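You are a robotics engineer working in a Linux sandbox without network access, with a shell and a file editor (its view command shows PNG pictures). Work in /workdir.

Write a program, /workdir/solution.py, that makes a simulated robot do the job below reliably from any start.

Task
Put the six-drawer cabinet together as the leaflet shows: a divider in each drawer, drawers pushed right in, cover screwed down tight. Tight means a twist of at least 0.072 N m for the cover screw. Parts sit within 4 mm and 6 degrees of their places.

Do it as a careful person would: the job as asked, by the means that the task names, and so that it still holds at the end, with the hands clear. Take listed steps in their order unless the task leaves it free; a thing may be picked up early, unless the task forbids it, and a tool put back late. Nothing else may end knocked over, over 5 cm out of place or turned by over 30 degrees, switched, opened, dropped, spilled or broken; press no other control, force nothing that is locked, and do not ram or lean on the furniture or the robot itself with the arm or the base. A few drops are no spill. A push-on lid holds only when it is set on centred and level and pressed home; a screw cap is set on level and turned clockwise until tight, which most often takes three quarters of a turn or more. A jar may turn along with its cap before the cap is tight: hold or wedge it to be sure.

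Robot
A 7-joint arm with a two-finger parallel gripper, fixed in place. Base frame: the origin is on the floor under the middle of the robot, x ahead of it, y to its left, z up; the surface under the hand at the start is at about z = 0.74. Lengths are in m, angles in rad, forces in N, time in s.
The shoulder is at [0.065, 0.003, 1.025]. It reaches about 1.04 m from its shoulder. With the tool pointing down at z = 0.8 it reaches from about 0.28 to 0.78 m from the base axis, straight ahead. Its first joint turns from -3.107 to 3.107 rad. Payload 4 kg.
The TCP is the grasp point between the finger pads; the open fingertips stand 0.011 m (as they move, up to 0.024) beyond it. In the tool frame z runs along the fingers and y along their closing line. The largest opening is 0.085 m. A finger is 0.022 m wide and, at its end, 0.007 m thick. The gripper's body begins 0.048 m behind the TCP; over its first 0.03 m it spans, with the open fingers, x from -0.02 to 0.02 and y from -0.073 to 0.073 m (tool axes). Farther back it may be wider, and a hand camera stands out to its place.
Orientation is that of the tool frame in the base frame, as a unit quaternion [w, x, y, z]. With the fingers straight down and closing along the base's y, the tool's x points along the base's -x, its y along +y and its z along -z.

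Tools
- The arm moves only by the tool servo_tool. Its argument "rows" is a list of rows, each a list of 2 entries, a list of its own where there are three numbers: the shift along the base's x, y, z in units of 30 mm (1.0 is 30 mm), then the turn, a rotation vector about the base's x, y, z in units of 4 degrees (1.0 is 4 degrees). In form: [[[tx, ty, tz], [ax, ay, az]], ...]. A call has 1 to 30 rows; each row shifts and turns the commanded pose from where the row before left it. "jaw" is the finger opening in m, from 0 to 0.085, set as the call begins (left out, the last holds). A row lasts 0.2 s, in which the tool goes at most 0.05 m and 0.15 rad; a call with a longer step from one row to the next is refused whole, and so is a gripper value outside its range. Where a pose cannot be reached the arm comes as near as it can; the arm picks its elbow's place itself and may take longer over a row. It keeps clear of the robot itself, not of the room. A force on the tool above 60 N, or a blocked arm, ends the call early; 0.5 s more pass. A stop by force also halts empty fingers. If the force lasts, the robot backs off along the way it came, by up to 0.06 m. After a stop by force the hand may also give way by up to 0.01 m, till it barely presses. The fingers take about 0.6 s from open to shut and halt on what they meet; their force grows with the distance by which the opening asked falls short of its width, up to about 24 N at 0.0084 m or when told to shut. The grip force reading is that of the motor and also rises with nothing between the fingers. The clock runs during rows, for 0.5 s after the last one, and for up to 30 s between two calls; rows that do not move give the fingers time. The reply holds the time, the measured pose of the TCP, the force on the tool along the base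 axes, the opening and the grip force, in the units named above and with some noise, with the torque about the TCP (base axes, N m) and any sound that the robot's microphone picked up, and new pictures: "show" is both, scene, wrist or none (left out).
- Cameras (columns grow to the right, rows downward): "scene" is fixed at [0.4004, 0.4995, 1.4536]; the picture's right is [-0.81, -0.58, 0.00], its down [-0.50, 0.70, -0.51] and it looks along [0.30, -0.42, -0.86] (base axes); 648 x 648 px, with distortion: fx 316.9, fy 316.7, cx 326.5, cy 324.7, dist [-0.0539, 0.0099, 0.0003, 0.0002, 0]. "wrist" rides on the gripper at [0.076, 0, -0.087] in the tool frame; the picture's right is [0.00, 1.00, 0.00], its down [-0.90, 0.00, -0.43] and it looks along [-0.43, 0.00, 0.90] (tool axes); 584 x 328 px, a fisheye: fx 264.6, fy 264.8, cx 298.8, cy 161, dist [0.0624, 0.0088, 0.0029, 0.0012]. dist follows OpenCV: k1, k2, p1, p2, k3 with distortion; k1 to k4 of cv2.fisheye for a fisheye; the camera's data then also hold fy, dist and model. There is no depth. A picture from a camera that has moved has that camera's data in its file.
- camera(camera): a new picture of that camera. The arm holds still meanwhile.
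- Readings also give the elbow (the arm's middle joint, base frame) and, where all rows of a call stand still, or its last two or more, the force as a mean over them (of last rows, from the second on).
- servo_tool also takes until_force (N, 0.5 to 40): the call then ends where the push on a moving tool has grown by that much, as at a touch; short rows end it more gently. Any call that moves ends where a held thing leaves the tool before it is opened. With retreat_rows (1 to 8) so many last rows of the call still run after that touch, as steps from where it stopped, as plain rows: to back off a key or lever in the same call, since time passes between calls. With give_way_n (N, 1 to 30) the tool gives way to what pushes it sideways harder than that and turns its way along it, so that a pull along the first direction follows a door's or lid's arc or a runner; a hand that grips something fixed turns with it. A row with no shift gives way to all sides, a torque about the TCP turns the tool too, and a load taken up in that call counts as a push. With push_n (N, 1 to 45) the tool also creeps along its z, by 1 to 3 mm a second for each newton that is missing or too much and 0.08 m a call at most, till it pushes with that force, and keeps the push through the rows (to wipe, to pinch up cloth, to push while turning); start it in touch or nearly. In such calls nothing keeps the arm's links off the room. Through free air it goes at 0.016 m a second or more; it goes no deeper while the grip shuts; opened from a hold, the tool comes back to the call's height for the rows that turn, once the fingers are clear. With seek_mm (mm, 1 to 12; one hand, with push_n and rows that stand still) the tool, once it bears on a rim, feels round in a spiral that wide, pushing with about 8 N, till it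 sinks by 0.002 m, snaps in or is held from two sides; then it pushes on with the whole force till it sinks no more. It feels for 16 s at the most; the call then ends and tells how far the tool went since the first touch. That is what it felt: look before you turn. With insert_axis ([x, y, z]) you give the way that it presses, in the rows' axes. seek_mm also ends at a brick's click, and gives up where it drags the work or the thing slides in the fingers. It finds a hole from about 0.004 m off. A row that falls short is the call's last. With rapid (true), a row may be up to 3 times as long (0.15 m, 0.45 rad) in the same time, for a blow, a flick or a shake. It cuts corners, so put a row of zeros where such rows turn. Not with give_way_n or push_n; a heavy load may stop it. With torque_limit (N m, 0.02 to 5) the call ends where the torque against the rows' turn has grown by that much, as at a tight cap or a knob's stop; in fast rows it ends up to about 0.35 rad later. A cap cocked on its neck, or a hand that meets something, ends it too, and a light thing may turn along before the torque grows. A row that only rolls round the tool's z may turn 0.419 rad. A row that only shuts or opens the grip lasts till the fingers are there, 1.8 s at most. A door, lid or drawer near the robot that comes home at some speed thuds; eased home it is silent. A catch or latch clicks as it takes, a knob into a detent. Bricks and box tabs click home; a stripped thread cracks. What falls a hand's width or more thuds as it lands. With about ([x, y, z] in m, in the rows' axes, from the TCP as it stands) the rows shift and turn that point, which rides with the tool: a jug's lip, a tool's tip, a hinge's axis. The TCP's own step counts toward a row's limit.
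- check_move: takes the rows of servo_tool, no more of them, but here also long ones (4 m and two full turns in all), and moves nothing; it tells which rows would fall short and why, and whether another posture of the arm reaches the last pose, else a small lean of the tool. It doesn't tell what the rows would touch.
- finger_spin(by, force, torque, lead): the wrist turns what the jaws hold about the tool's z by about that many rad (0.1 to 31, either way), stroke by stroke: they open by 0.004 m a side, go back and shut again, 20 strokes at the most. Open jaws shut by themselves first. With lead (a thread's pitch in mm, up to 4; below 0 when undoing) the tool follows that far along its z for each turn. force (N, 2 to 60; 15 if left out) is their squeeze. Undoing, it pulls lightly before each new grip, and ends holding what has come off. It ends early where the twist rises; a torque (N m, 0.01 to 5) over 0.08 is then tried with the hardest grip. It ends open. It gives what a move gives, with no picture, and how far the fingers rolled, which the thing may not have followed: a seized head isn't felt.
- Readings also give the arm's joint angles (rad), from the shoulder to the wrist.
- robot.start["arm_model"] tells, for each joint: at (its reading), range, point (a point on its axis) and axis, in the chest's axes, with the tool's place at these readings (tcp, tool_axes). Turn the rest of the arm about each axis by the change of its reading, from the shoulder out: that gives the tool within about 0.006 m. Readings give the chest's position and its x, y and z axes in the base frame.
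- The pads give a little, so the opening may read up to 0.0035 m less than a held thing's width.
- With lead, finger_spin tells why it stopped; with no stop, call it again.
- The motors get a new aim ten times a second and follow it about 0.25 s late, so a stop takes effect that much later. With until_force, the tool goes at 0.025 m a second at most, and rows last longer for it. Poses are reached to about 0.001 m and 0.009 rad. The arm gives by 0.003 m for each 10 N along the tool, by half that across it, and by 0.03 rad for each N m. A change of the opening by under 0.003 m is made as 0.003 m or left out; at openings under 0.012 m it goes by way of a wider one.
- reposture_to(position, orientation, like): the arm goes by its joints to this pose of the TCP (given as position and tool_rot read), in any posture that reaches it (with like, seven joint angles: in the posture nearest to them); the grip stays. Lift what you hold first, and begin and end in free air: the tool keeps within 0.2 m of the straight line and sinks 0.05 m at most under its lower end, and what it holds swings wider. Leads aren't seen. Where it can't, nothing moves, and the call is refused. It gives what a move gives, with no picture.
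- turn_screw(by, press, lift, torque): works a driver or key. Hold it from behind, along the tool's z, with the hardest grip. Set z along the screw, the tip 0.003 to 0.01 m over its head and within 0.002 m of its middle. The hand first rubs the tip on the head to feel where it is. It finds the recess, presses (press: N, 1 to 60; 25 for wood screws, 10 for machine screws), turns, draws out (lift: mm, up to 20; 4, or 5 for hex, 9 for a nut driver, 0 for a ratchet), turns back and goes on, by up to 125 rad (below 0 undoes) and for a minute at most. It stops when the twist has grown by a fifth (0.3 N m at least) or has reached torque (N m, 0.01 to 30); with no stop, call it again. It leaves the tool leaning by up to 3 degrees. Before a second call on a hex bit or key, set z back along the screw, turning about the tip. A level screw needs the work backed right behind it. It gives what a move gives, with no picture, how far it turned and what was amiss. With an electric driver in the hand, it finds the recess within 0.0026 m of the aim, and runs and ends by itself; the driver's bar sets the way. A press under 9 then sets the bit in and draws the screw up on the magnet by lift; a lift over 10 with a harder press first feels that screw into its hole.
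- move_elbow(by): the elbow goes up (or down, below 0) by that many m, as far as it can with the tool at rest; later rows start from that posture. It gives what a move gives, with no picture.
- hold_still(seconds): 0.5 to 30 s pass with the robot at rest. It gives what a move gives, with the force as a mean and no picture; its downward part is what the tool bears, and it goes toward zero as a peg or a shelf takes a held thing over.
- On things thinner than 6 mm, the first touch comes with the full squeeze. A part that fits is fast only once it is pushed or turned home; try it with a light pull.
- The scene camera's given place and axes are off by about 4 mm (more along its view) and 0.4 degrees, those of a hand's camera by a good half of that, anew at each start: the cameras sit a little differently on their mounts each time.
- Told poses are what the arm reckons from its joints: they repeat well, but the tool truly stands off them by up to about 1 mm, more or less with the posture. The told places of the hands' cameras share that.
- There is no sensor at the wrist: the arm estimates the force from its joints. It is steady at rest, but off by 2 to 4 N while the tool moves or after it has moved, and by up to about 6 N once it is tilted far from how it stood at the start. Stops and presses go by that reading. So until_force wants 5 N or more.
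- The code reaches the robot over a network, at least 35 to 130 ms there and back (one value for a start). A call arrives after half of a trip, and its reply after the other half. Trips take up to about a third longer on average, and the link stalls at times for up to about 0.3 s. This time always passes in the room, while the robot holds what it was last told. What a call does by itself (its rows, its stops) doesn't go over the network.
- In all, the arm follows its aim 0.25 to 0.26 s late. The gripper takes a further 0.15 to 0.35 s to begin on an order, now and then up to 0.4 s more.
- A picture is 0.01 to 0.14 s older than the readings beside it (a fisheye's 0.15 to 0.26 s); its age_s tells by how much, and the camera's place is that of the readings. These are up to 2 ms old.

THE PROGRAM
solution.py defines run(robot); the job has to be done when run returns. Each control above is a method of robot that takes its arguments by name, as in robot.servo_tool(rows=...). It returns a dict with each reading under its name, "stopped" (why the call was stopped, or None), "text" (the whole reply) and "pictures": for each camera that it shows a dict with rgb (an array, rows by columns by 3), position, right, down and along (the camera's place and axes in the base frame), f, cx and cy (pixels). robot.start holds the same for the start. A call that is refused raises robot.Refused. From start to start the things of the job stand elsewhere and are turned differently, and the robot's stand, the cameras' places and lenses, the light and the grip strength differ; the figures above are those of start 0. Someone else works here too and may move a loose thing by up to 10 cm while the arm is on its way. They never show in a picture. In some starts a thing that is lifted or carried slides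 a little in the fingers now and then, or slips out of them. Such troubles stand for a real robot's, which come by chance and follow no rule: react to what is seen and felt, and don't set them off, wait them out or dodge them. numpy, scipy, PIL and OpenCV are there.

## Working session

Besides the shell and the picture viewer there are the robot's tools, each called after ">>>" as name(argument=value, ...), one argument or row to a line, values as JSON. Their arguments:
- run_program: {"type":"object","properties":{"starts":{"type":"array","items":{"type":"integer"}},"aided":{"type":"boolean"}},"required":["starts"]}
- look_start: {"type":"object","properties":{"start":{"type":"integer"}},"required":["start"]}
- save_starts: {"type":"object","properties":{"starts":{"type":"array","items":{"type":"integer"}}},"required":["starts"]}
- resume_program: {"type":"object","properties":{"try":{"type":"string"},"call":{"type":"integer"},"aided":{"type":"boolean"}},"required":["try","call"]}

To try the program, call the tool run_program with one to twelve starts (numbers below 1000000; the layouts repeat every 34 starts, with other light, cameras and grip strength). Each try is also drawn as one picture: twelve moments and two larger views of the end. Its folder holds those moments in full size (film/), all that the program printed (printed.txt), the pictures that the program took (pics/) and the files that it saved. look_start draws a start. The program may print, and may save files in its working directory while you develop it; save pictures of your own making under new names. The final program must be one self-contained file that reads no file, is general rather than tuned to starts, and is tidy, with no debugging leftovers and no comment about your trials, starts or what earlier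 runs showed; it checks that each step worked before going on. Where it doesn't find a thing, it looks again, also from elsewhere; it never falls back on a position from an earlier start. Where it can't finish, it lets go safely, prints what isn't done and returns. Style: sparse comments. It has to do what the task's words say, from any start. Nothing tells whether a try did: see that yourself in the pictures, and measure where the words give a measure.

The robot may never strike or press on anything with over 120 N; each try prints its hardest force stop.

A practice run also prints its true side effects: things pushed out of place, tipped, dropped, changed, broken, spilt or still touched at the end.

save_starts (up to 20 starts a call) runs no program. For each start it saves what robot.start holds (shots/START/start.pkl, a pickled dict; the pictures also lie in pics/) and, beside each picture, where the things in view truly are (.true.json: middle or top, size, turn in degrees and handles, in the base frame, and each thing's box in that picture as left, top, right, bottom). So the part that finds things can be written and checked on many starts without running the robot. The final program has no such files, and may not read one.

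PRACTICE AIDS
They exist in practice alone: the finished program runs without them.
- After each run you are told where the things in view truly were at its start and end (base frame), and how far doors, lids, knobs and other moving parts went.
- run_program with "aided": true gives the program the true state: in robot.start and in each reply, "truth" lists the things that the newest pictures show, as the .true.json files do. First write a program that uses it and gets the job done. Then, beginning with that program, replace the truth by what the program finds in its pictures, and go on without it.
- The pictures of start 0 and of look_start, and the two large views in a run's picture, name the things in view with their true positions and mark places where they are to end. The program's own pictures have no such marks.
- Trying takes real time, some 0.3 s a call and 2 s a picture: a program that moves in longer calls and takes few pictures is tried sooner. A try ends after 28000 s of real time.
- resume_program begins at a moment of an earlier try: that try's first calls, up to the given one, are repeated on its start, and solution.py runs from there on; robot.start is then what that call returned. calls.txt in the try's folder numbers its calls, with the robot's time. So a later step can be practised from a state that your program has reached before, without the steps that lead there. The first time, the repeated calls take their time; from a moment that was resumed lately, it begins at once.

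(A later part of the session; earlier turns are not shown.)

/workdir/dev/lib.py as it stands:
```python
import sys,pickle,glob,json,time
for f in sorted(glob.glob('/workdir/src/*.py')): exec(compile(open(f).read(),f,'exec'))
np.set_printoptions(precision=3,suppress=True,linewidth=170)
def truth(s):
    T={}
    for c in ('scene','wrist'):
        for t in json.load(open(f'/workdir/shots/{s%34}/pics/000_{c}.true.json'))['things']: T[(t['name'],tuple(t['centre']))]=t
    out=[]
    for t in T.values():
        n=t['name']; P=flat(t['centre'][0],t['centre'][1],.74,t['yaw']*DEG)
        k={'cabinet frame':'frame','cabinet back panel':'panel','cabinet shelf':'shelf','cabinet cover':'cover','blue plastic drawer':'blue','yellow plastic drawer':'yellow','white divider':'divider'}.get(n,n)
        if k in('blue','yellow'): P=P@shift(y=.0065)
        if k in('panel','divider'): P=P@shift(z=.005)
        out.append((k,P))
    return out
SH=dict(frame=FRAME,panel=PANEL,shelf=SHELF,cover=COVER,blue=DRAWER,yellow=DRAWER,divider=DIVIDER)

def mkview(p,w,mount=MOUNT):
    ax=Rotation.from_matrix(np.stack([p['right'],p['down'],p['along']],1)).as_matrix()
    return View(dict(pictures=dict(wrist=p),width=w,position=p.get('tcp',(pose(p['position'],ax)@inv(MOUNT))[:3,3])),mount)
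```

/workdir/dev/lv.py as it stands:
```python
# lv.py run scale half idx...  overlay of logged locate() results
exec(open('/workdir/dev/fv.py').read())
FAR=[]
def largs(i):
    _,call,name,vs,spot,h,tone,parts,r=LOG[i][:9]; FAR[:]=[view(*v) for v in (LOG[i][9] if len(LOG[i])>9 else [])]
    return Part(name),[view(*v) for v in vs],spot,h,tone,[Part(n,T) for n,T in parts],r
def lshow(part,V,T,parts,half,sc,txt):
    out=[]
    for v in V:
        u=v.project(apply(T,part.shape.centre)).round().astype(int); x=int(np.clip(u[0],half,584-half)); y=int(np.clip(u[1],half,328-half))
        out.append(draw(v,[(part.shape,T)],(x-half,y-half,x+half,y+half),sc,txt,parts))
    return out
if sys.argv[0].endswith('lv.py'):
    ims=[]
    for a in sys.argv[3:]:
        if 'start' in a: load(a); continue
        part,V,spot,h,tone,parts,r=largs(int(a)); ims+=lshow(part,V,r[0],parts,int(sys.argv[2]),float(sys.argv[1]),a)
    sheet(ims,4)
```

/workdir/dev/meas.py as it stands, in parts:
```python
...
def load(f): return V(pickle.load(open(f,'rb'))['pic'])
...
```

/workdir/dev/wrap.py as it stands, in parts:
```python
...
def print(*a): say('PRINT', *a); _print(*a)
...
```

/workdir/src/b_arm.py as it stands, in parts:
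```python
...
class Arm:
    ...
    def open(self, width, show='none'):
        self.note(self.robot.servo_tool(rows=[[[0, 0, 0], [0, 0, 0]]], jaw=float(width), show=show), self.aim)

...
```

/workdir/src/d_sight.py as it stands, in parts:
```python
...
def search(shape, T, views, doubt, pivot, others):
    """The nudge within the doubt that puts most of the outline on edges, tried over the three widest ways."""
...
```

View /workdir/runs/040_start55/film.png

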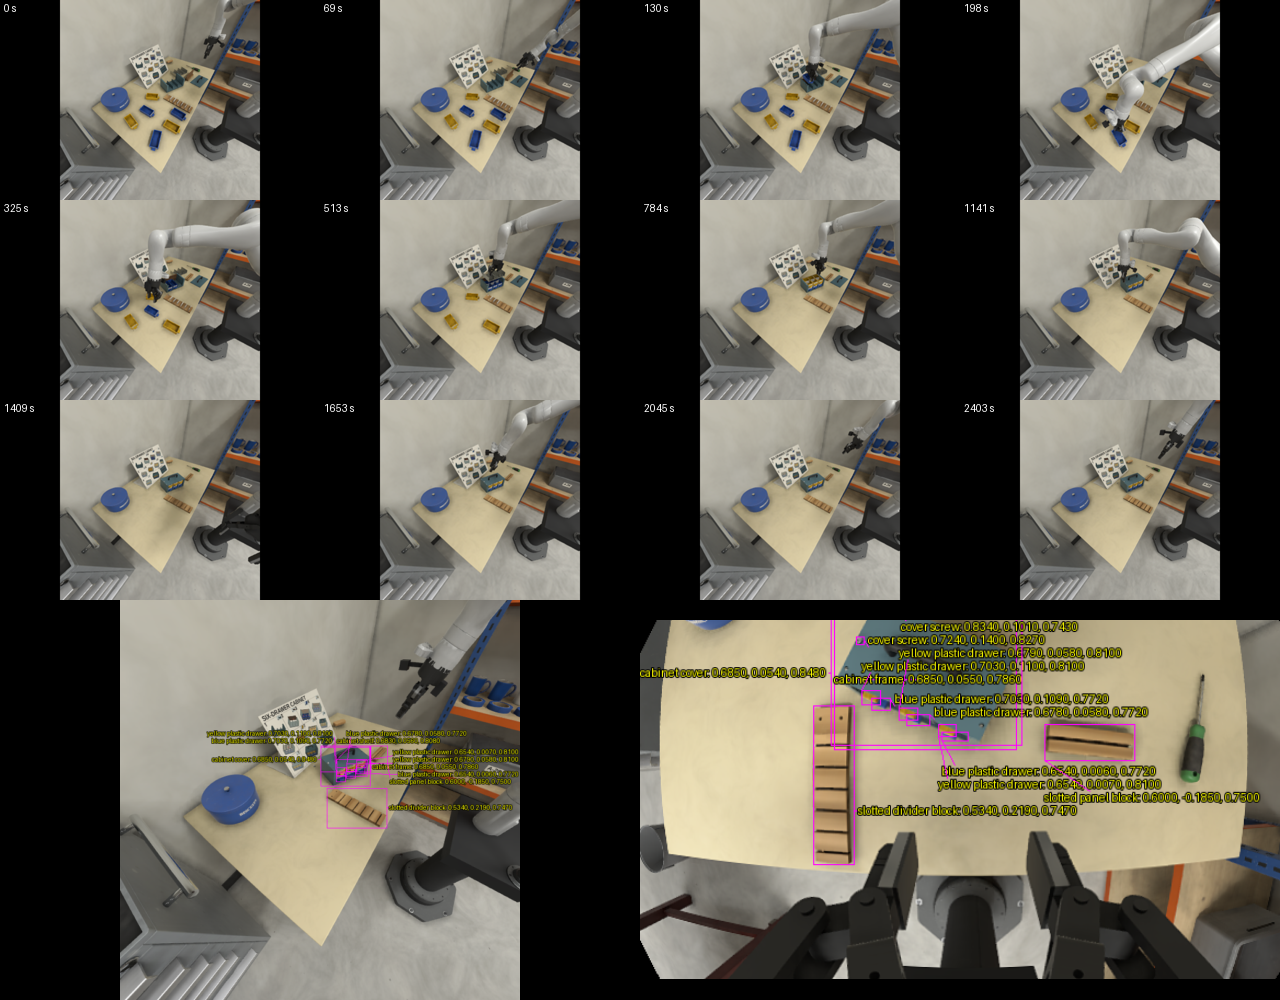

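```bash
cd /workdir && sed -n '440,620p' runs/040_start55/calls.txt | cut -c1-110 | awk '{printf "%s | ", $0} NR%3==0{print ""}' | head -70; ls runs | tail -30; ls runs/039_start2 runs/038_start22
```

```text
440 1291.0 s servo_tool | 441 1293.2 s servo_tool | 442 1295.2 s servo_tool | 
443 1297.1 s servo_tool | 444 1299.1 s servo_tool | 445 1310.6 s servo_tool | 
446 1311.4 s servo_tool | 447 1317.9 s servo_tool | 448 1319.7 s servo_tool | 
449 1326.8 s servo_tool | 450 1333.4 s servo_tool | 451 1338.7 s servo_tool | 
452 1351.0 s servo_tool | 453 1352.3 s servo_tool | 454 1355.2 s reposture_to | 
455 1356.4 s servo_tool | 456 1358.6 s servo_tool | 457 1361.0 s servo_tool | 
458 1363.1 s servo_tool | 459 1365.3 s servo_tool | 460 1367.3 s servo_tool | 
461 1369.4 s servo_tool | 462 1371.4 s servo_tool | 463 1373.4 s servo_tool | 
464 1375.3 s servo_tool | 465 1382.8 s servo_tool | 466 1389.3 s servo_tool | 
467 1391.9 s servo_tool | 468 1398.5 s servo_tool | 469 1400.2 s servo_tool | 
470 1402.6 s servo_tool | 471 1404.9 s servo_tool | 472 1407.1 s servo_tool | 
473 1409.3 s servo_tool | 474 1411.2 s servo_tool | 475 1413.4 s servo_tool | 
476 1415.3 s servo_tool | 477 1417.3 s servo_tool | 478 1419.3 s servo_tool | 
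479 1430.4 s servo_tool | 480 1437.1 s servo_tool | 481 1438.0 s servo_tool | 
482 1445.0 s servo_tool | 483 1450.8 s servo_tool | 484 1452.3 s servo_tool | 
485 1454.7 s servo_tool | 486 1457.0 s servo_tool | 487 1459.2 s servo_tool | 
488 1461.4 s servo_tool | 489 1463.4 s servo_tool | 490 1465.5 s servo_tool | 
491 1467.5 s servo_tool | 492 1469.5 s servo_tool | 493 1471.4 s servo_tool | 
494 1479.3 s servo_tool | 495 1485.9 s servo_tool | 496 1488.5 s servo_tool | 
497 1495.1 s servo_tool | 498 1496.7 s servo_tool | 499 1499.0 s servo_tool | 
500 1501.4 s servo_tool | 501 1503.6 s servo_tool | 502 1505.7 s servo_tool | 
503 1507.7 s servo_tool | 504 1509.9 s servo_tool | 505 1511.8 s servo_tool | 
506 1513.8 s servo_tool | 507 1515.8 s servo_tool | 508 1524.6 s servo_tool | 
509 1530.8 s servo_tool | 510 1538.2 s servo_tool | 511 1542.4 s servo_tool | 
512 1549.1 s servo_tool | 513 1550.0 s servo_tool | 514 1556.6 s servo_tool | 
515 1561.2 s servo_tool | 516 1563.3 s reposture_to | 517 1564.4 s servo_tool | 
518 1566.8 s servo_tool | 519 1569.1 s servo_tool | 520 1571.3 s servo_tool | 
521 1573.5 s servo_tool | 522 1575.4 s servo_tool | 523 1577.6 s servo_tool | 
524 1579.6 s servo_tool | 525 1581.5 s servo_tool | 526 1583.5 s servo_tool | 
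527 1590.6 s servo_tool | 528 1597.2 s servo_tool | 529 1599.8 s servo_tool | 
530 1606.4 s servo_tool | 531 1607.3 s servo_tool | 532 1608.5 s servo_tool | 
533 1610.9 s servo_tool | 534 1613.2 s servo_tool | 535 1615.4 s servo_tool | 
536 1617.6 s servo_tool | 537 1619.5 s servo_tool | 538 1621.7 s servo_tool | 
539 1623.7 s servo_tool | 540 1625.7 s servo_tool | 541 1627.6 s servo_tool | 
542 1637.4 s servo_tool | 543 1641.5 s servo_tool | 544 1646.2 s servo_tool | 
545 1652.8 s servo_tool | 546 1658.1 s servo_tool | 547 1670.0 s servo_tool | 
548 1671.3 s servo_tool | 549 1672.9 s servo_tool | 550 1675.0 s servo_tool | 
551 1677.4 s servo_tool | 552 1679.6 s servo_tool | 553 1681.7 s servo_tool | 
554 1683.7 s servo_tool | 555 1685.9 s servo_tool | 556 1687.8 s servo_tool | 
557 1689.8 s servo_tool | 558 1691.8 s servo_tool | 559 1699.5 s servo_tool | 
560 1706.1 s servo_tool | 561 1708.6 s servo_tool | 562 1715.2 s servo_tool | 
563 1716.8 s servo_tool | 564 1718.9 s servo_tool | 565 1721.3 s servo_tool | 
566 1723.5 s servo_tool | 567 1725.6 s servo_tool | 568 1727.6 s servo_tool | 
569 1729.8 s servo_tool | 570 1731.7 s servo_tool | 571 1733.7 s servo_tool | 
572 1735.7 s servo_tool | 573 1745.7 s servo_tool | 574 1752.3 s servo_tool | 
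575 1755.2 s servo_tool | 576 1762.5 s servo_tool | 577 1766.6 s servo_tool | 
578 1770.8 s servo_tool | 579 1775.5 s servo_tool | 580 1782.2 s servo_tool | 
581 1783.1 s servo_tool | 582 1789.6 s servo_tool | 583 1795.4 s servo_tool | 
584 1796.9 s servo_tool | 585 1799.3 s servo_tool | 586 1801.7 s servo_tool | 
587 1803.8 s servo_tool | 588 1806.0 s servo_tool | 589 1808.0 s servo_tool | 
590 1810.1 s servo_tool | 591 1812.1 s servo_tool | 592 1814.1 s servo_tool | 
593 1816.0 s servo_tool | 594 1823.5 s servo_tool | 595 1830.2 s servo_tool | 
596 1832.8 s servo_tool | 597 1839.5 s servo_tool | 598 1840.6 s servo_tool | 
599 1843.0 s servo_tool | 600 1845.3 s servo_tool | 601 1847.5 s servo_tool | 
602 1849.7 s servo_tool | 603 1851.7 s servo_tool | 604 1853.8 s servo_tool | 
605 1855.8 s servo_tool | 606 1857.8 s servo_tool | 607 1859.7 s servo_tool | 
608 1870.3 s servo_tool | 609 1876.9 s servo_tool | 610 1877.9 s servo_tool | 
611 1884.8 s servo_tool | 612 1886.2 s servo_tool | 613 1888.1 s servo_tool | 
614 1888.9 s servo_tool | 615 1889.7 s servo_tool | 616 1890.6 s servo_tool | 
617 1891.8 s servo_tool | 618 1893.3 s servo_tool | 619 1893.7 s servo_tool | 
620 1899.0 s servo_tool | 035_start47
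035_start48
036_start15
036_start16
036_start17
036_start18
037_start19
037_start20
037_start21
037_start22
037_start23
037_start24
038_start22
038_start25
038_start26
038_start27
038_start28
038_start32
039_start1
039_start2
039_start29
039_start30
039_start31
039_start33
040_start34
040_start37
040_start38
040_start39
040_start54
040_start55
runs/038_start22:
calls.txt
film.png
log.pkl
log.txt
printed.txt
solution.py

runs/039_start2:
calls.txt
film.png
log.pkl
log.txt
printed.txt
solution.py
```

```bash
cd /workdir && grep -n -v servo_tool runs/040_start55/calls.txt | tr '\n' '|'; echo; sed -n '300,440p' runs/040_start55/calls.txt | awk '{printf "%s:%.1f ", $1, $2-p; p=$2}'; echo; sed -n '620,768p' runs/040_start55/calls.txt | awk '{printf "%s:%.1f ", $1, $2-p; p=$2}'; echo; grep -n -i -E 'screw' runs/037_start21/log.txt | grep -v ' fit ' | cut -c1-170 | head -30; ls shots/21 shots/21/pics; cat dev/r.sh; sed -n 80,200p dev/wrap.py
```

```text
394:394 968.5 s finger_spin|402:402 1054.4 s finger_spin|410:410 1141.4 s finger_spin|418:418 1199.1 s finger_spin|428:428 1256.6 s finger_spin|454:454 1355.2 s reposture_to|516:516 1563.3 s reposture_to|636:636 1944.9 s reposture_to|681:681 2103.2 s reposture_to|
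300:720.8 301:0.9 302:1.8 303:0.9 304:1.2 305:1.8 306:6.7 307:3.3 308:1.8 309:2.1 310:1.2 311:1.6 312:3.1 313:2.5 314:0.8 315:1.6 316:0.9 317:1.8 318:1.0 319:1.2 320:1.7 321:3.5 322:1.7 323:1.9 324:1.2 325:1.6 326:3.4 327:2.5 328:0.8 329:0.8 330:1.5 331:1.0 332:1.8 333:0.9 334:1.2 335:1.8 336:6.9 337:1.0 338:6.8 339:2.0 340:6.9 341:2.9 342:1.2 343:2.0 344:1.1 345:1.7 346:4.4 347:5.4 348:0.9 349:0.8 350:0.7 351:0.8 352:0.7 353:1.0 354:1.5 355:1.0 356:0.9 357:1.0 358:1.1 359:1.7 360:7.0 361:6.6 362:2.5 363:8.0 364:1.5 365:1.3 366:1.9 367:0.8 368:0.8 369:0.7 370:0.8 371:0.8 372:1.1 373:1.1 374:1.6 375:3.2 376:2.1 377:2.6 378:0.9 379:1.3 380:0.7 381:0.8 382:0.7 383:0.8 384:0.7 385:0.8 386:2.8 387:1.1 388:1.2 389:3.7 390:6.3 391:1.4 392:1.4 393:0.9 394:59.9 395:1.5 396:6.5 397:3.0 398:6.2 399:1.5 400:1.3 401:1.2 402:64.7 403:0.9 404:6.6 405:2.9 406:6.3 407:1.4 408:1.4 409:0.7 410:66.8 411:1.5 412:6.7 413:2.9 414:6.2 415:1.5 416:1.3 417:0.8 418:36.8 419:1.4 420:6.6 421:0.7 422:6.3 423:1.4 424:1.3 425:0.8 426:0.7 427:1.2 428:37.1 429:1.4 430:3.7 431:6.6 432:2.5 433:6.7 434:0.9 435:1.8 436:2.1 437:2.4 438:2.2 439:2.2 440:1.9 
620:1899.0 621:1.1 622:2.2 623:2.4 624:2.1 625:2.2 626:2.0 627:2.1 628:2.0 629:2.0 630:1.9 631:7.1 632:6.6 633:2.5 634:6.7 635:0.9 636:2.1 637:1.1 638:2.4 639:2.4 640:2.1 641:2.2 642:2.0 643:2.1 644:2.0 645:2.0 646:1.9 647:11.0 648:6.6 649:5.5 650:11.4 651:1.4 652:1.5 653:2.2 654:2.4 655:2.1 656:2.2 657:2.0 658:2.2 659:1.9 660:2.0 661:2.0 662:7.6 663:6.7 664:2.6 665:6.4 666:1.1 667:2.2 668:2.4 669:2.2 670:2.1 671:2.0 672:2.2 673:1.9 674:2.0 675:1.9 676:11.1 677:6.5 678:5.6 679:11.3 680:1.8 681:2.1 682:1.2 683:2.2 684:2.4 685:2.2 686:2.1 687:2.0 688:2.2 689:1.9 690:2.0 691:1.9 692:7.7 693:6.6 694:2.5 695:6.7 696:1.5 697:2.4 698:2.4 699:2.1 700:2.2 701:2.0 702:2.2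 703:1.9 704:2.0 705:2.1 706:11.2 707:6.5 708:5.6 709:11.2 710:1.1 711:1.2 712:2.2 713:2.3 714:2.2 715:2.2 716:1.9 717:2.2 718:2.0 719:1.9 720:2.0 721:7.0 722:6.5 723:2.6 724:6.6 725:1.0 726:1.8 727:2.1 728:2.4 729:2.1 730:2.2 731:2.0 732:2.2 733:1.9 734:2.0 735:2.0 736:10.8 737:6.6 738:5.6 739:11.2 740:1.3 741:1.6 742:2.4 743:2.3 744:2.2 745:2.2 746:1.9 747:2.2 748:2.0 749:1.9 750:2.0 751:7.6 752:6.6 753:2.6 754:6.4 755:1.6 756:2.2 757:2.4 758:2.2 759:2.1 760:2.0 761:2.2 762:2.0 763:1.9 764:2.0 765:12.0 766:6.6 767:5.5 768:11.5 
401: 421   994 screw_in cover 
402: 421   994 find_screw
406: 424  1011 take screw w8 c0.00 None
416: 436  1035   MISHAP in feel_in the screw has slipped out
419: 448  1063 screw_in cover 
420: 448  1063 find_screw
433: 469  1143 fetch screw 
434: 469  1143 drag screw
435: 469  1143   MISHAP in fetch the screw cannot be taken
438: 482  1181 screw_in cover 
439: 482  1181 find_screw
452: 502  1256 fetch screw 
453: 502  1256 drag screw
454: 502  1256   MISHAP in fetch the screw cannot be taken
457: 514  1291 screw_in cover 
458: 514  1291 find_screw
471: 534  1368 fetch screw 
472: 534  1368 drag screw
473: 534  1368   MISHAP in fetch the screw cannot be taken
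476: 546  1403 screw_in cover 
477: 546  1403 find_screw
490: 566  1482 fetch screw 
491: 566  1482 drag screw
492: 566  1482   MISHAP in fetch the screw cannot be taken
495: 578  1517 screw_in cover 
496: 578  1517 find_screw
507: 595  1582 fetch screw 
508: 595  1582 drag screw
509: 595  1582   MISHAP in fetch the screw cannot be taken
512: 608  1618 screw_in cover 
shots/21:
pics
start.pkl

shots/21/pics:
000_scene.json
000_scene.png
000_scene.true.json
000_wrist.json
000_wrist.png
000_wrist.true.json
#!/bin/bash
# compact report
for d in "$@"; do for r in /workdir/runs/$d; do echo "== $(basename $r)"; python - $r <<'P'
import sys,re
L=open(sys.argv[1]+'/log.txt').read().split('\n'); out=[]; taps=0; infeel=0
for l in L:
    t=l[11:].strip(); c=l[:4].strip()
    if t.startswith('feel_in'): infeel=1; taps=0
    if infeel and t.startswith('touch'): taps+=1; continue
    if infeel and (t.startswith('release') or 'MISHAP' in t): infeel=0; out.append('taps%d'%taps)
    if t.startswith('head'): out.append('h'+t[5:])
    elif 'finger_spin' in t: out.append('s'+re.search(r'rolled: (\S+?)\|',t+'|').group(1)[:4]+('!' if 'twist' in t or 'hard' in t else ''))
    elif t.startswith('touch'): out.append('T%s:%s'%(c,t.split('z')[-1][:-2]))
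    elif t.startswith('take'): out.append('['+t[5:8]+']')
    elif t.startswith('MISHAP'): out.append('\n %s !! %s'%(c,t[10:90]))
    elif t.startswith('!'): out.append('\n %s %s'%(c,t[:75]))
    elif t.startswith(('transfer','lay_down','put_back','push_in','REFUSED','drag')): out.append('<%s %s>'%(c,t[:50]))
    elif t.startswith('LOCATE'): out.append('\n %s %s'%(c,re.sub(r'spot.*?\] ','',t)[:-3]))
    elif t.startswith('lying') and 'lying' not in (out or [''])[-1][:0]: out.append('ly'+t.split()[-1])
    elif t.startswith(('END','PRINT','cpu','RESULT')): out.append('\n %s %s'%(l[:10],t[:400]))
print(' '.join(out))
P
done; done
def _m(s, *g, **k):
    r = _move(s, *g, **k)
    if g and VERBOSE: say('   mv', 'err', six(inv(pose(g[-1][:3, 3])) @ s.tool @ inv(pose(axes=g[-1][:3, :3]))), 'z%.1f' % (s.tool[2, 3] * 1e3 - 740), 'F', s.force.round(1).tolist(), 'w%.1f' % (s.width * 1e3), 'q%.1f %.1f' % (s.joints[2], s.joints[6]))
    return r
Arm.move = _m
_settle = Arm.settle
def _st(s, goal, points, tol):
    global VERBOSE
    c, v, VERBOSE = CALL[0], VERBOSE, 0; e = lambda: np.linalg.norm((apply(goal, points) - apply(s.tool, points))[:, :2], axis=1).max() * 1e3
    a = e(); r = _settle(s, goal, points, tol); VERBOSE = v; say('   settle %.2f -> %.2f in %d' % (a, e(), CALL[0] - c)); return r
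Arm.settle = _st
def trace(cls, n):
    f = getattr(cls, n)
    def g(s, *a, **k):
        JOB[0] = s
        if n in ('install', 'screw_in') and not s.held and not (LOG[-1][0] == 'snap'): LOG.append(('snap', CALL[0], snap(s)))
        if n == 'take': FUSE[0] = None; a[0].t0 = NOW[0]
        if n != 'install': say(n, *[x.name if isinstance(x, Part) else x if isinstance(x, (str, int)) else 'w%.0f c%.2f %s' % (x.width * 1e3, x.cost, x.sort) if isinstance(x, Grip) else '' for x in a])
        c = CALL[0]
        try: r = f(s, *a, **k)
        except Exception as e:
            if not isinstance(e, (Mishap, s.robot.Refused)): raise KeyboardInterrupt(' '.join(traceback.format_exc().split())[-400:])
            if not hasattr(e, 'said'): e.said = 1; say('  MISHAP in', n, e)
            raise
        if n == 'take': FUSE[0] = PLAN[0](a[0])
        if n == 'release': FUSE[0] = None
        if n == 'install' and CALL[0] > c: say('  => ', r.name, six(inv(s.frame.pose) @ r.pose))
        return r
    setattr(cls, n, g)
for n in ('take', 'insert', 'release', 'install', 'fetch', 'put_back', 'slot_in', 'lay_down', 'recover', 'set_down', 'screw_in', 'tighten', 'find_screw', 'feel_in', 'transfer', 'inspect', 'push_in', 'hunt', 'drag'):
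    trace(Job, n)
_loc = quiet(locate)
def locate(part, views, far, spot, height, table, parts):
    t = time.process_time(); r = _loc(part, views, far, spot, height, table, parts)
    say('LOCATE', len(LOG), part.name, 'spot', (spot * 1e3).round().tolist(), 'at', (apply(r[0], part.shape.centre) * 1e3).round(1).tolist(), 'up', r[0][2, :3].round(2).tolist(), 'merit %.2f' % r[1], '%.0fs' % (time.process_time() - t))
    LOG.append(('locate', CALL[0], part.name, [(v.call, v.camera) for v in views], spot, height, table, [(p.name, p.pose) for p in parts], r, [(v.call, v.camera) for v in far]))
    return r
_hh = Job.head_height
def _h(s, *a):
    r = _hh(s, *a); say('head', r and round(r * 1e3, 1)); return r
Job.head_height = _h
_ls = lying_screw
def lying_screw(*a):
    r = _ls(*a); say('   lying', apply(r[0], SCREW.centre)[:2].round(4).tolist(), round(np.arctan2(r[0][1, 2], r[0][0, 2]) / DEG), round(float(r[1]), 2)); return r
_sp = Plan.specks
def _k(s, *a):
    r = _sp(s, *a); say('specks', a[0], [(round(float(c), 1), *p[:2].round(3).tolist()) for c, p in sorted(r, key=lambda x: -x[0])[:6]]); return r
Plan.specks = _k
def snap(J):
    al = list(dict.fromkeys(J.kit + J.parts))
    return dict(mount=J.mount, height=J.height, tone=J.tone, worked=J.worked, room=J.room, clutter=np.float16(J.fixtures.data), tight=[al.index(p) for p in J.tight],
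                parts=[(p.name, p.pose, al.index(p.base) if p.base else -1, p.fallen, p in J.parts) for p in al])
def unsnap(robot, S):
    J = Job(robot); J.mount, J.height, J.tone, J.worked, J.clutter = S['mount'], S['height'], S['tone'], S['worked'], cKDTree(np.float64(S['clutter']))
    al = J.kit + [Part(p[0]) for p in S['parts'][len(J.kit):]]; J.fixtures = J.clutter; J.room = S['room']; J.tight = [al[i] for i in S['tight']]
    for p, (n, T, b, f, k) in zip(al, S['parts']): p.pose, p.fallen = T, f; p.rest_on(al[b] if b >= 0 else None)
    J.parts = [p for p, r in zip(al, S['parts']) if r[4]]; return J
_sv2 = Bench.survey
def _s2(s):
    if s.fixtures is not None: LOG.append(('snap', CALL[0], snap(s)))
    return _sv2(s)
Bench.survey = _s2
_print = print
def print(*a): say('PRINT', *a); _print(*a)
_run = run
def run(robot):
    t = time.process_time()
    try: (MAIN if 'MAIN' in globals() else _run)(Spy(robot))
    except (Exception, KeyboardInterrupt): say('END', ' '.join(traceback.format_exc().split())[-500:]); _print(LINES[-1][-70:])
    import resource; say('cpu', round(time.process_time() - t), 'MB', resource.getrusage(resource.RUSAGE_SELF).ru_maxrss // 1024)
    open('log.txt', 'w').write('\n'.join(LINES) + '\n'); pickle.dump(LOG, open('log.pkl', 'wb'))
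```

```bash
cd /workdir && cat dev/st13.py | head -40; cat dev/m13.py; cat dev/off.py; cat dev/fv.py; ls -la dev/*.pkl; du -sh runs shots v
```

```text
import base64
STATE=pickle.loads(base64.b64decode('gASV3BEAAAAAAAB9lCiMBW1vdW50lIwWbnVtcHkuX2NvcmUubXVsdGlhcnJheZSMDF9yZWNvbnN0cnVjdJSTlIwFbnVtcHmUjAduZGFycmF5lJOUSwCFlEMBYpSHlFKUKEsBSwRLBIaUaAWMBWR0eXBllJOUjAJmOJSJiIeUUpQoSwOMATyUTk5OSv////9K/////0sAdJRiiUOAlM8ft+rubL9dyRKULtzsv5kajxSCpdu/4giuvFlPsz9k9J2k8v/vP0EuzZLNRmi/0PyrmjxLYL+M7e0rZ/FiP5f//Y8t1UA/ax5XAZSl278N1ml7ONzsPzaJcPVOC7a/AAAAAAAAAAAAAAAAAAAAAAAAAAAAAAAAAAAAAAAA8D+UdJRijAZoZWlnaHSUaAKMBnNjYWxhcpSTlGgOjAJmOJSJiIeUUpQoSwNoEk5OTkr/////Sv////9LAHSUYkMILvHvZ6Ky5z+UhpRSlIwEdG9uZZRoBGgHSwCFlGgJh5RSlChLAUsDhZRoDowCZjSUiYiHlFKUKEsDaBJOTk5K/////0r/////SwB0lGKJQwwAHdo9IPJXvmO+l0CUdJRijAVwb3Nlc5RdlCiMBWZyYW1llGgEaAdLAIWUaAmHlFKUKEsBSwRLBIaUaBGJQ4D2uPp4VY3evwfciT9NHuw/P/lzKNXCwr3AGjmV4GPiPwfciT9NHuy/9Lj6eFWN3r9p6Zkkwiy1vcy+Ilc0ylo/CSOxsF1Cwr227D8Gv9y2PQAAAAAAAPA/Csg7Dciw5z8AAAAAAAAAAAAAAAAAAAAAAAAAAAAAAAAAAAAAAADwP5R0lGKGlIwFY292ZXKUaARoB0sAhZRoCYeUUpQoSwFLBEsEhpRoEYlDgCMyrXs+jd6/UREzflMe7D9XSOCLnTTDvRDNb5riY+I/UREzflMe7L8hMq17Po3evwTwBqJAD7a9I7moLeLJWj9XczW5LNzCvWrW2ySlOLc9AAAAAAAA8D8/EnltrYHqPwAAAAAAAAAAAAAAAAAAAAAAAAAAAAAAAAAAAAAAAPA/lHSUYoaUjAtibHVlIGRyYXdlcpRoBGgHSwCFlGgJh5RSlChLAUsESwSGlGgRiUOAuay5mum9wD/7VB4YoLnvP4BAZ24VqYa9oRrYstQb3D/7VB4YoLnvv7qsuZrpvcA/DnbRqCl2Tj0nFaQBdLbRPwAdB8PRZ2M9/EPxMIA3hj0AAAAAAADwP4Uo+Geisuc/AAAAAAAAAAAAAAAAAAAAAAAAAAAAAAAAAAAAAAAA8D+UdJRihpSMC2JsdWUgZHJhd2VylGgEaAdLAIWUaAmHlFKUKEsBSwRLBIaUaBGJQ4CDnUHBhsLhv7oGP1yKnuq/v5bzTT1GjD3b5vc8p5LfP7oGP1yKnuo/gp1BwYbC4b+siwlXo3mXPfJRcKt8at8/G2XvJBRdh70849Z+5smYPQAAAAAAAPA/GVfpZ6Ky5z8AAAAAAAAAAAAAAAAAAAAAAAAAAAAAAAAAAAAAAADwP5R0lGKGlIwLYmx1ZSBkcmF3ZXKUaARoB0sAhZRoCYeUUpQoSwFLBEsEhpRoEYlDgBjtPpZ57sG/Aw0gdTev7z/REWNyq6yQvcUSYupvdOQ/Aw0gdTev778Y7T6Wee7Bv/brXw5i5ZW9Uda++zZO1j/PJFcLGwSYvTX85OKh4oo9////////7z8oZvNnorLnPwAAAAAAAAAAAAAAAAAAAAAAAAAAAAAAAAAAAAAAAPA/lHSUYoaUjA15ZWxsb3cgZHJhd2VylGgEaAdLAIWUaAmHlFKUKEsBSwRLBIaUaBGJQ4DesCmlwcrEPy/msFQzk+8/Ds6vW97ejL0Kerwbh5bdPzDmsFQzk++/3LAppcHKxD8+QJo6/0+KPbVEj4+3Udg/Pv3kFBenjj2sZV+XhzaIPQEAAAAAAPA/V8rQZ6Ky5z8AAAAAAAAAAAAAAAAAAAAAAAAAAAAAAAAAAAAAAADwP5R0lGKGlIwNeWVsbG93IGRyYXdlcpRoBGgHSwCFlGgJh5RSlChLAUsESwSGlGgRiUOAlSk1NjR4oz8on88yE/rvP6w+7GW/ppC9TSfJcil74z8ln88yE/rvv5QpNTY0eKM/ZJRvuOJAkr0n5xQYtVfRP+aEmJ9om5G9aX38mltVkT3////////vP8MEBmiisuc/AAAAAAA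AAAAAAAAAAAAAAAAAAAAAAAAAAAAAAAAA8D+UdJRihpSMDXllbGxvdyBkcmF3ZXKUaARoB0sAhZRoCYeUUpQoSwFLBEsEhpRoEYlDgM0jJn5vcuS/GdYSIo2d6L+62ILJVbyLPXRcg4W+OOU/GdYSIo2d6D/NIyZ+b3Lkv7n6YDqb9Fo9c+WKRSWf4D8fAWiKv0J+PaOEcHr3fIc9////////7z9rNepnorLnPwAAAAAAAAAAAAAAAAAAAAAAAAAAAAAAAAAAAAAAAPA/lHSUYoaUjARyYWNrlGgEaAdLAIWUaAmHlFKUKEsBSwRLBIaUaBGJQ4B8HAvoKxiyPzM0j+mC6+8/UG0Hly34ur15F3itSHnhPzU0j+mC6++/fBwL6CsYsj/dA6xzjLd7vczISMfPA8c/blV8ZyHRRj0qVJFrQQa7PQAAAAAAAPA/rxQsaKKy5z8AAAAAAAAAAAAAAAAAAAAAAAAAAAAAAAAAAAAAAADwP5R0lGKGlIwHZGl2aWRlcpRoBGgHSwCFlGgJh5RSlChLAUsESwSGlGgRiUOAfhwL6CsYsj8zNI/pguvvP1JtB5ct+Lq9yOwcLmmF3T83NI/pguvvv38cC+grGLI/5AOsc4y3e70NWZ/A8T7GP4BVfGch0UY9KVSRa0EGuz0BAAAAAADwP1YnuyqY2+c/AAAAAAAAAAAAAAAAAAAAAAAAAAAAAAAAAAAAAAAA8D+UdJRihpRodWgEaAdLAIWUaAmHlFKUKEsBSwRLBIaUaBGJQ4B+HAvoKxiyPzM0j+mC6+8/Um0Hly34ur1jnaTZErHfPzc0j+mC6++/fxwL6CsYsj/kA6xzjLd7vYK4fPawjcY/gFV8ZyHRRj0pVJFrQQa7PQEAAAAAAPA/vUS7Kpjb5z8AAAAAAAAAAAAAAAAAAAAAAAAAAAAAAAAAAAAAAADwP5R0lGKGlGh1aARoB0sAhZRoCYeUUpQoSwFLBEsEhpRoEYlDgH4cC+grGLI/MzSP6YLr7z9SbQeXLfi6vQAnlkJe7uA/NzSP6YLr779/HAvoKxiyP+QDrHOMt3u99xdaLHDcxj+AVXxnIdFGPSlUkWtBBrs9AQAAAAAA8D8kYrsqmNvnPwAAAAAAAAAAAAAAAAAAAAAAAAAAAAAAAAAAAAAAAPA/lHSUYoaUaHVoBGgHSwCFlGgJh5RSlChLAUsESwSGlGgRiUOAfhwL6CsYsj8zNI/pguvvP1JtB5ct+Lq9Tf9ZGDME4j83NI/pguvvv38cC+grGLI/5AOsc4y3e71tdzdiLyvHP4BVfGch0UY9KVSRa0EGuz0BAAAAAADwP4x/uyqY2+c/AAAAAAAAAAAAAAAAAAAAAAAAAAAAAAAAAAAAAAAA8D+UdJRihpRodWgEaAdLAIWUaAmHlFKUKEsBSwRLBIaUaBGJQ4B+HAvoKxiyPzM0j+mC6+8/Um0Hly34ur2c1x3uBxrjPzc0j+mC6++/fxwL6CsYsj/kA6xzjLd7veXWFJjuecc/gFV8ZyHRRj0pVJFrQQa7PQEAAAAAAPA/85y7Kpjb5z8AAAAAAAAAAAAAAAAAAAAAAAAAAAAAAAAAAAAAAADwP5R0lGKGlGh1aARoB0sAhZRoCYeUUpQoSwFLBEsEhpRoEYlDgH4cC+grGLI/MzSP6YLr7z9SbQeXLfi6veqv4cPcL+Q/NzSP6YLr779/HAvoKxiyP+QDrHOMt3u9WTbyza3Ixz+AVXxnIdFGPSlUkWtBBrs9AQAAAAAA8D9ZursqmNvnPwAAAAAAAAAAAAAAAAAAAAAAAAAAAAAAAAAAAAAAAPA/lHSUYoaUjAVzdGFuZJRoBGgHSwCFlGgJh5RSlChLAUsESwSGlGgRiUOA3eL66N5aoz+qlHoBJfrvv9dke0+Ht3y9m3FPD9S74T+olHoBJfrvP9vi+ujeWqM/aClMUclNib2P6hKF6aHMv5GHGSMc1Ik9xpNZyYTIer0AAAAAAADwP4WJ5meisuc/AAAAAAAAAAAAAAAAAAAAAAAAAAAAAAAAAAAAAAAA8D+UdJRihpSMCmJhY2sgcGFuZWyUaARoB0sAhZRoCYeUUpQoSwFLBEsEhpRoEYlDgNvi+ujeWqM/qZR6ASX677/QZHtPh7d8vVBxTw/Uu+E/pZR6ASX67z/b4vro3lqjP2opTFHJTYm9k+wShemhzL+QhxkjHNSJPceTWcmEyHq9AAAAAAAA8D+u5XUqmNvnPwAAAAAAAAAAAAAAAAAAAAAAAAAAAAAAAAAAAAAAAPA/lHSUYoaUjAVzaGVsZpRoBGgHSwCFlGgJh5RSlChLAUsESwSGlGgRiUOAm/cQFZTAg78y8rR1nv/vvxbVlMTea6O9/lemeNeV5D8z8rR1nv/vP5z3EBWUwIO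/g9lPoWdijb2CiAYuR0HMv2Q6ODo/oow9Ctqa1cZ9o70AAAAAAADwP+t45Geisuc/AAAAAAAAAAAAAAAAAAAAAAAAAAAAAAAAAAAAAAAA8D+UdJRihpRljAVzdGFydJR9lCiMCWFybV9tb2RlbJR9lCiMAmF0lF2UKEdAAKVv/BFd9ke/6HT7VJ+UhUc/9dn9Nvfj0kc/+F1jiGWUr0c/6Dd1uBMBZUc/+/BvaURnOEdABCH58BuGbmWMBXJhbmdllF2UKF2UKEfACG9EkSmIkEdACG9EkSmIkGVdlChHwAGXxvvSc9ZHQAGXxvvSc9ZlXZQoR8AIb0SRKYiQR0AIb0SRKYiQZV2UKEc/od+5OJtSAEdABD7vXsgMdGVdlChHwAhvRJEpiJBHQAhvRJEpiJBlXZQoR8AAVhkRSP2gR0AAVhkRSP2gZV2UKEfACG9EkSmIkEdACG9EkSmIkGVljAVwb2ludJRdlChdlChHP664UeuFHrhHAAAAAAAAAABHv8BvaURnOB1lXZQoRz+wkC3gDRtxRz9lTJhfBvaURwAAAAAAAAAAZV2UKEc/whYeT3Zf2Ue/vw2ETQE6k0c/w3F1jiGWU2VdlChHP8rDye7L+xZHv89fb9If8uVHP9O2RaHKwINlXZQoRz/X0HyEtdzGR7+/IS13MY/FRz/WVGCqZML4ZV2UKEc/3TdLxqfvnke/ruy/sVtXP0c/14UeuFHrhWVdlChHP900BOpKjBVHv66rNnoPkJdHP8mc4HX2/SJlZYwEYXhpc5RdlChdlChHAAAAAAAAAABHAAAAAAAAAABHP/AAAAAAAABlXZQoR7/r7fpD/lySR7/fPQfIS13MRwAAAAAAAAAAZV2UKEe/1Z6D5CWu5kc/41P3ztkWh0e/5xj8UEgW8GVdlChHv+C59Vmz0H1HP+COinHeaa1HP+Wu5jH4oJBlXZQoR7/piTdLxqfwR7/ic4HX2/SIR7/Gc4HX2/SIZV2UKEe/4sCDEm6XjUc/6e36Q/5ckkc/YgW8AaNuL2VdlChHP0OpKjBVMmFHv2LXcxj8UEhHP/AAAAAAAABlZYwGc2xpZGVzlF2UKImJiYmJiYlljAN0Y3CUXZQoRz/dMmF8G9pRR7+ug+QlruYyRz+tsi0OVgQZZYwJdG9vbF9heGVzlF2UKF2UKEe/8AAAAAAAAEe/UgW8AaNuL0c/Q6kqMFUyYWVdlChHv1IFvAGjbi9HP/AAAAAAAABHP2LXcxj8UEhlXZQoR79DqSowVTJhRz9i13MY/FBIR7/wAAAAAAAAZWV1jApjaGVzdCBheGVzlF2UKF2UKEc/8AAAAAAAAEe/Ojbi6xxDLUcAAAAAAAAAAGVdlChHPzo24uscQy1HP/AAAAAAAABHAAAAAAAAAABlXZQoRwAAAAAAAAAARwAAAAAAAAAARz/wAAAAAAAAZWWMDmNoZXN0IHBvc2l0aW9ulF2UKEcAAAAAAAAAAEe/Gjbi6xxDLUc/8GX9itq59WV1dS4='))

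def restored(robot):
    say('start keys',list(robot.start)[-8:])
    robot.start=dict(STATE['start'],**robot.start)
    J=Job(robot); J.mount,J.height,J.tone=STATE['mount'],STATE['height'],STATE['tone']; J.clutter=cKDTree(np.zeros((1,3)))
    P=dict(STATE['poses']); J.frame.pose=P['frame']; J.cover=J.kit[1]; J.cover.pose=P['cover']; J.cover.rest_on(J.frame); J.rack=J.kit[8]; J.rack.move_to(P['rack'])
    J.parts=[J.frame,J.cover,J.rack]; return J
def MAIN(robot):
    rng = np.random.default_rng(int(abs(robot.start['pictures']['wrist']['f'] * 1000)))
    seen = set()
    def plan(part):
        if part in seen or part.name == 'frame': return None
        seen.add(part)
        return int(rng.integers(0, 28)) if rng.random() < {'divider': .12, 'blue drawer': .12, 'yellow drawer': .12, 'screw': .45}.get(part.name, .25) else None
    PLAN[0] = plan
    J = Job(robot)
    say('RESULT', J.work(), J.step); J.withdraw()
# offline Job from a logged snapshot: J=job(run, call)
exec(open('/workdir/dev/lv.py').read())
_w=open('/workdir/dev/wrap.py').read(); exec(_w[_w.index('def unsnap'):_w.index('_sv2 =')])
class Fake:
    Refused=KeyError
    def __init__(s,n): s.start=pickle.load(open(f'/workdir/shots/{n%34}/start.pkl','rb'))
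def scans():
    c=[k for k in sorted(PIC) if PIC[k][1]>0.08 and PIC[k][0]['position'][2]>1.1]; out=[]
    for k in c:
        if out and len(out[-1])<10 and k-out[-1][-1]<4: out[-1].append(k)
        else: out.append([k])
    return [o for o in out if len(o)==10]
def job(run,call):
    load(run); S=[e for e in LOG if e[0]=='snap' and e[1]<=call][-1][2]
    J=unsnap(Fake(int(run.split('start')[1])),S); sc=[o for o in scans() if o[0]<=call][-1]
    J.plan=Plan([view(c,None,J.mount) for c in sc],J.height,J.tone); J.clutter=J.plan.clutter(J.parts); return J
# fv.py run scale cols box(x0,y0,x1,y1|auto|full) idx...   overlay logged fits (cN = plain picture of call N)
exec(open('/workdir/dev/lib.py').read())
def load(run):
    global LOG,PIC
    import os
    d=glob.glob(f'/workdir/runs/*{run}')[-1] if not os.path.isdir(run) else run
    LOG=pickle.load(open(d+'/log.pkl','rb')); PIC={e[1]:(e[2],e[3],d) for e in LOG if e[0]=='view'}
def view(call,cam=None,mount=MOUNT):
    p,w,d=PIC[call]; p=dict(p); f=sorted(glob.glob(d+'/pics/*_wrist.png'),key=lambda x:int(x.split('/')[-1].split('_')[0])); calls=sorted(PIC)
    best=[x for x in f if np.allclose(json.load(open(x[:-3]+'json'))['position'],p['position'],atol=6e-5)] if len(f)!=len(calls)+1 else [f[calls.index(call)+1]]
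    p['rgb']=cv2.imread(best[0])[:,:,::-1].copy(); v=mkview(p,w,mount); v.call=call
    if cam is not None: v.camera=cam
    return v
class O:
    def __init__(s,n,T): s.shape=globals()[n]; s.pose=T
def args(i):
    _,call,n,T,vs,doubt,pivot,oth,r=LOG[i]
    if isinstance(n,str): sh=globals()[n]
    else: sh=copy.copy(FRAME); sh.boxes,sh.points,sh.tangents=n
    return sh,T,[view(*v) for v in vs],doubt,pivot,[O(*o) for o in oth],r
def draw(v,items,box,sc,text='',others=()):
    x0,y0,x1,y1=box; im=v.image[y0:y1,x0:x1,::-1]; im=(im/np.percentile(im,99))**0.7
    im=cv2.resize(np.clip(im*255,0,255).astype(np.uint8),None,fx=sc,fy=sc,interpolation=cv2.INTER_CUBIC)
    for sh,T in items:
        e=Edges(v,sh,T,others,2); e.match(0.7); m=e.weights*np.exp(-np.linalg.norm(e.found-e.pixels,axis=1)**2)
        for u,k in zip(e.pixels,m): cv2.circle(im,tuple(np.round(((u-[x0,y0]+0.5)*sc-0.5)*16).astype(int)),14,(0,255,0) if k>.4 else (0,0,255),-1,cv2.LINE_AA,4)
    cv2.putText(im,text,(5,18),0,0.6,(0,0,255),2); return im
def sheet(ims,cols,out='/workdir/v/a.png'):
    while len(ims)%cols: ims.append(np.zeros_like(ims[0]))
    cv2.imwrite(out,np.vstack([np.hstack(ims[i:i+cols]) for i in range(0,len(ims),cols)]))
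if __name__=='__main__' and sys.argv[0].endswith('fv.py'):
    load(sys.argv[1]); sc=float(sys.argv[2]); box=(0,0,584,328) if sys.argv[4]=='full' else tuple(map(int,sys.argv[4].split(','))); ims=[]
    for a in sys.argv[5:]:
        if a[0]=='c': ims.append(draw(view(int(a[1:])),[],box,sc,a))
        else:
            A=[args(int(i)) for i in a.split('+')]; ims.append(draw(A[0][2][0],[(q[0],q[6][0]) for q in A],box,sc,a,A[0][5] if len(A)==1 else ()))
    sheet(ims,int(sys.argv[3]))
-rw-r--r-- 1 agent agent 278 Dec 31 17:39 dev/fix0.pkl
-rw-r--r-- 1 agent agent 278 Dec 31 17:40 dev/fix1.pkl
-rw-r--r-- 1 agent agent 278 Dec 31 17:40 dev/fix2.pkl
1000M	runs
89M	shots
33M	v
```

```bash
cd /workdir && for r in runs/03[6-9]_*; do python - $r <<'E'
import sys,re
L=open(sys.argv[1]+'/log.txt').read().split('\n')
fr=[re.search(r'frame \S+',l).group(0) for l in L if 'found' in l and 'frame' in l][:1]
rk=[re.search(r'rack \S+',l).group(0) for l in L if 'found' in l and 'rack' in l][:1]
ev=[]
for l in L:
    t=l[11:].strip()
    if t.startswith('lying'): 
        m=re.search(r'\[(.*?), (.*?)\] (\S+) (\S+)',t); e='(%.0f,%.0f)'%(float(m.group(1))*1e3,float(m.group(2))*1e3)
        if float(m.group(4))>0.55 and e not in ev: ev.append(e)
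    if t.startswith('take screw'): ev.append('T')
    if 'slipped' in t and 'screw' in t: ev.append('SLIP')
print(sys.argv[1][5:],fr,rk,' '.join(ev)[:150])
E
done; python - <<'E'
import json
for n in ('scene','wrist'):
    d=json.load(open('/workdir/shots/21/pics/000_%s.true.json'%n)); print([ (t['name'],t.get('middle')) for t in (d if isinstance(d,list) else d['things']) if 'screw' in t['name'] or 'leaf' in t['name']])
E
```

```text
036_start15 ['frame 0.52(547,27,4)'] ['rack 0.57(547,175,-83)'] T (731,43) T (731,44) (720,112) T (720,110) T (720,111)
036_start16 ['frame 0.67(558,104,56)'] ['rack 0.72(541,286,-85)'] T (744,186) (630,-316) (674,-123) (633,-194) (564,-14) (656,-167) (662,-87) T (744,187) (718,148) T (719,148) (721,90) T (721,89)
036_start17 ['frame 0.61(694,14,-131)'] ['rack 0.66(556,188,-89)'] T (682,-427) (822,174) (669,-102) (699,212) (702,206) (608,-170) (670,-102) (702,184) (850,237) T (849,237) (850,238) T T (801,251) T (802,251)
036_start18 ['frame 0.50(550,-68,150)'] ['rack 0.57(562,77,-90)'] T (648,-37) (662,-528) (648,-43) (703,20) T (703,21) (720,-50) T (719,-50) SLIP (383,-482) (694,31) T (695,31) (721,169) T (721,171)
037_start19 ['frame 0.58(574,80,175)'] ['rack 0.66(523,211,-84)'] (714,148) T SLIP (680,115) (710,271) T (710,273) (700,288) T (702,290) (700,289) T (698,289) (704,288) T (705,288) (704,287) T (703,290) (682,105) (74
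037_start20 ['frame 0.48(672,-30,-83)'] ['rack 0.62(500,132,-90)'] T SLIP (728,142) T (726,141) (720,150) T (720,151) (646,-526) (664,-134) (581,-260) (687,-131) (581,-248) (648,113) (634,-134) (645,-527) (632,-25) T 
037_start21 ['frame 0.52(684,58,-114)'] ['rack 0.59(514,223,-91)'] T SLIP (729,-423) (820,96) (388,-377) (629,-126) (664,197) T (784,223) T (783,224) (796,250) T (797,250) (801,269) (800,270) T (802,270) (620,-243) (7
037_start22 ['frame 0.48(739,-74,8)'] ['rack 0.65(620,122,-80)'] 
037_start23 ['frame 0.67(444,-24,90)'] ['rack 0.78(423,143,-88)'] (678,-394) (587,58) T (586,58) SLIP (599,90) T (620,50) T (575,140) T (600,208) T (599,209)
037_start24 ['frame 0.71(466,112,9)'] ['rack 0.79(437,251,-82)'] (614,127) T SLIP (614,165) T (614,164) (722,346) T (722,345) (758,342) T (757,342) (702,514) T (702,515)
038_start22 ['frame 0.46(739,-74,8)'] ['rack 0.68(620,121,-80)'] T (820,52) T (821,52) (819,36) T (637,332) T (638,332) (640,350) T (640,351)
038_start25 ['frame 0.52(483,82,-162)'] ['rack 0.60(480,241,-89)'] (725,76) T (726,76) (699,70) T (698,72) (681,111) T (591,-364) (650,60) T (647,60) (680,70) T (681,68)
038_start26 ['frame 0.67(531,68,87)'] ['rack 0.67(453,232,-86)'] T (671,159) T (672,160) (680,251) T (681,251) (681,250) T (681,249)
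038_start27 ['frame 0.71(506,16,30)'] ['rack 0.76(471,183,-96)'] T (698,39) T (699,39) (681,191) T (660,190) T
038_start28 ['frame 0.51(519,93,-1)'] ['rack 0.67(430,216,-90)'] T (568,-340) (668,92) T (664,92) (682,169) T (681,169) (700,169) T
038_start32 ['frame 0.63(411,55,-172)'] ['rack 0.69(442,181,-85)'] (641,190) T (641,189) (640,209) T (640,210) (640,211) T (640,212) (682,-412) (665,97) T (666,106) (620,89) T (620,90) (620,71) T
039_start1 ['frame 0.47(569,-47,88)'] ['rack 0.54(462,137,-90)'] (665,100) T (665,101) (681,109) T (680,109) (648,-476) (677,24) T (666,28) (676,24) T (672,35) (610,111) (646,-476) T (666,16) T (674,24) T (664,38) T
039_start2 ['frame 0.55(599,9,-152)'] ['rack 0.66(512,177,-88)'] T (574,-400) (704,193) T (704,194) (468,-152) T
039_start29 ['frame 0.59(584,2,-63)'] ['rack 0.71(503,185,-93)'] T (717,285) T (718,285) (680,249) T (680,250)
039_start30 ['frame 0.51(462,102,166)'] ['rack 0.63(485,238,-86)'] T (723,-220) (712,172) T (713,172)
039_start31 ['frame 0.52(721,24,-85)'] ['rack 0.62(613,190,-82)'] T (774,271) T (776,271)
039_start33 ['frame 0.36(505,-45,1)'] ['rack 0.49(569,156,-87)'] T (792,169) T (791,170) (702,50) T (753,-386) (630,-173) (611,-70) (653,105) T (652,107) (682,49) T (681,49)
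[]
[]
```

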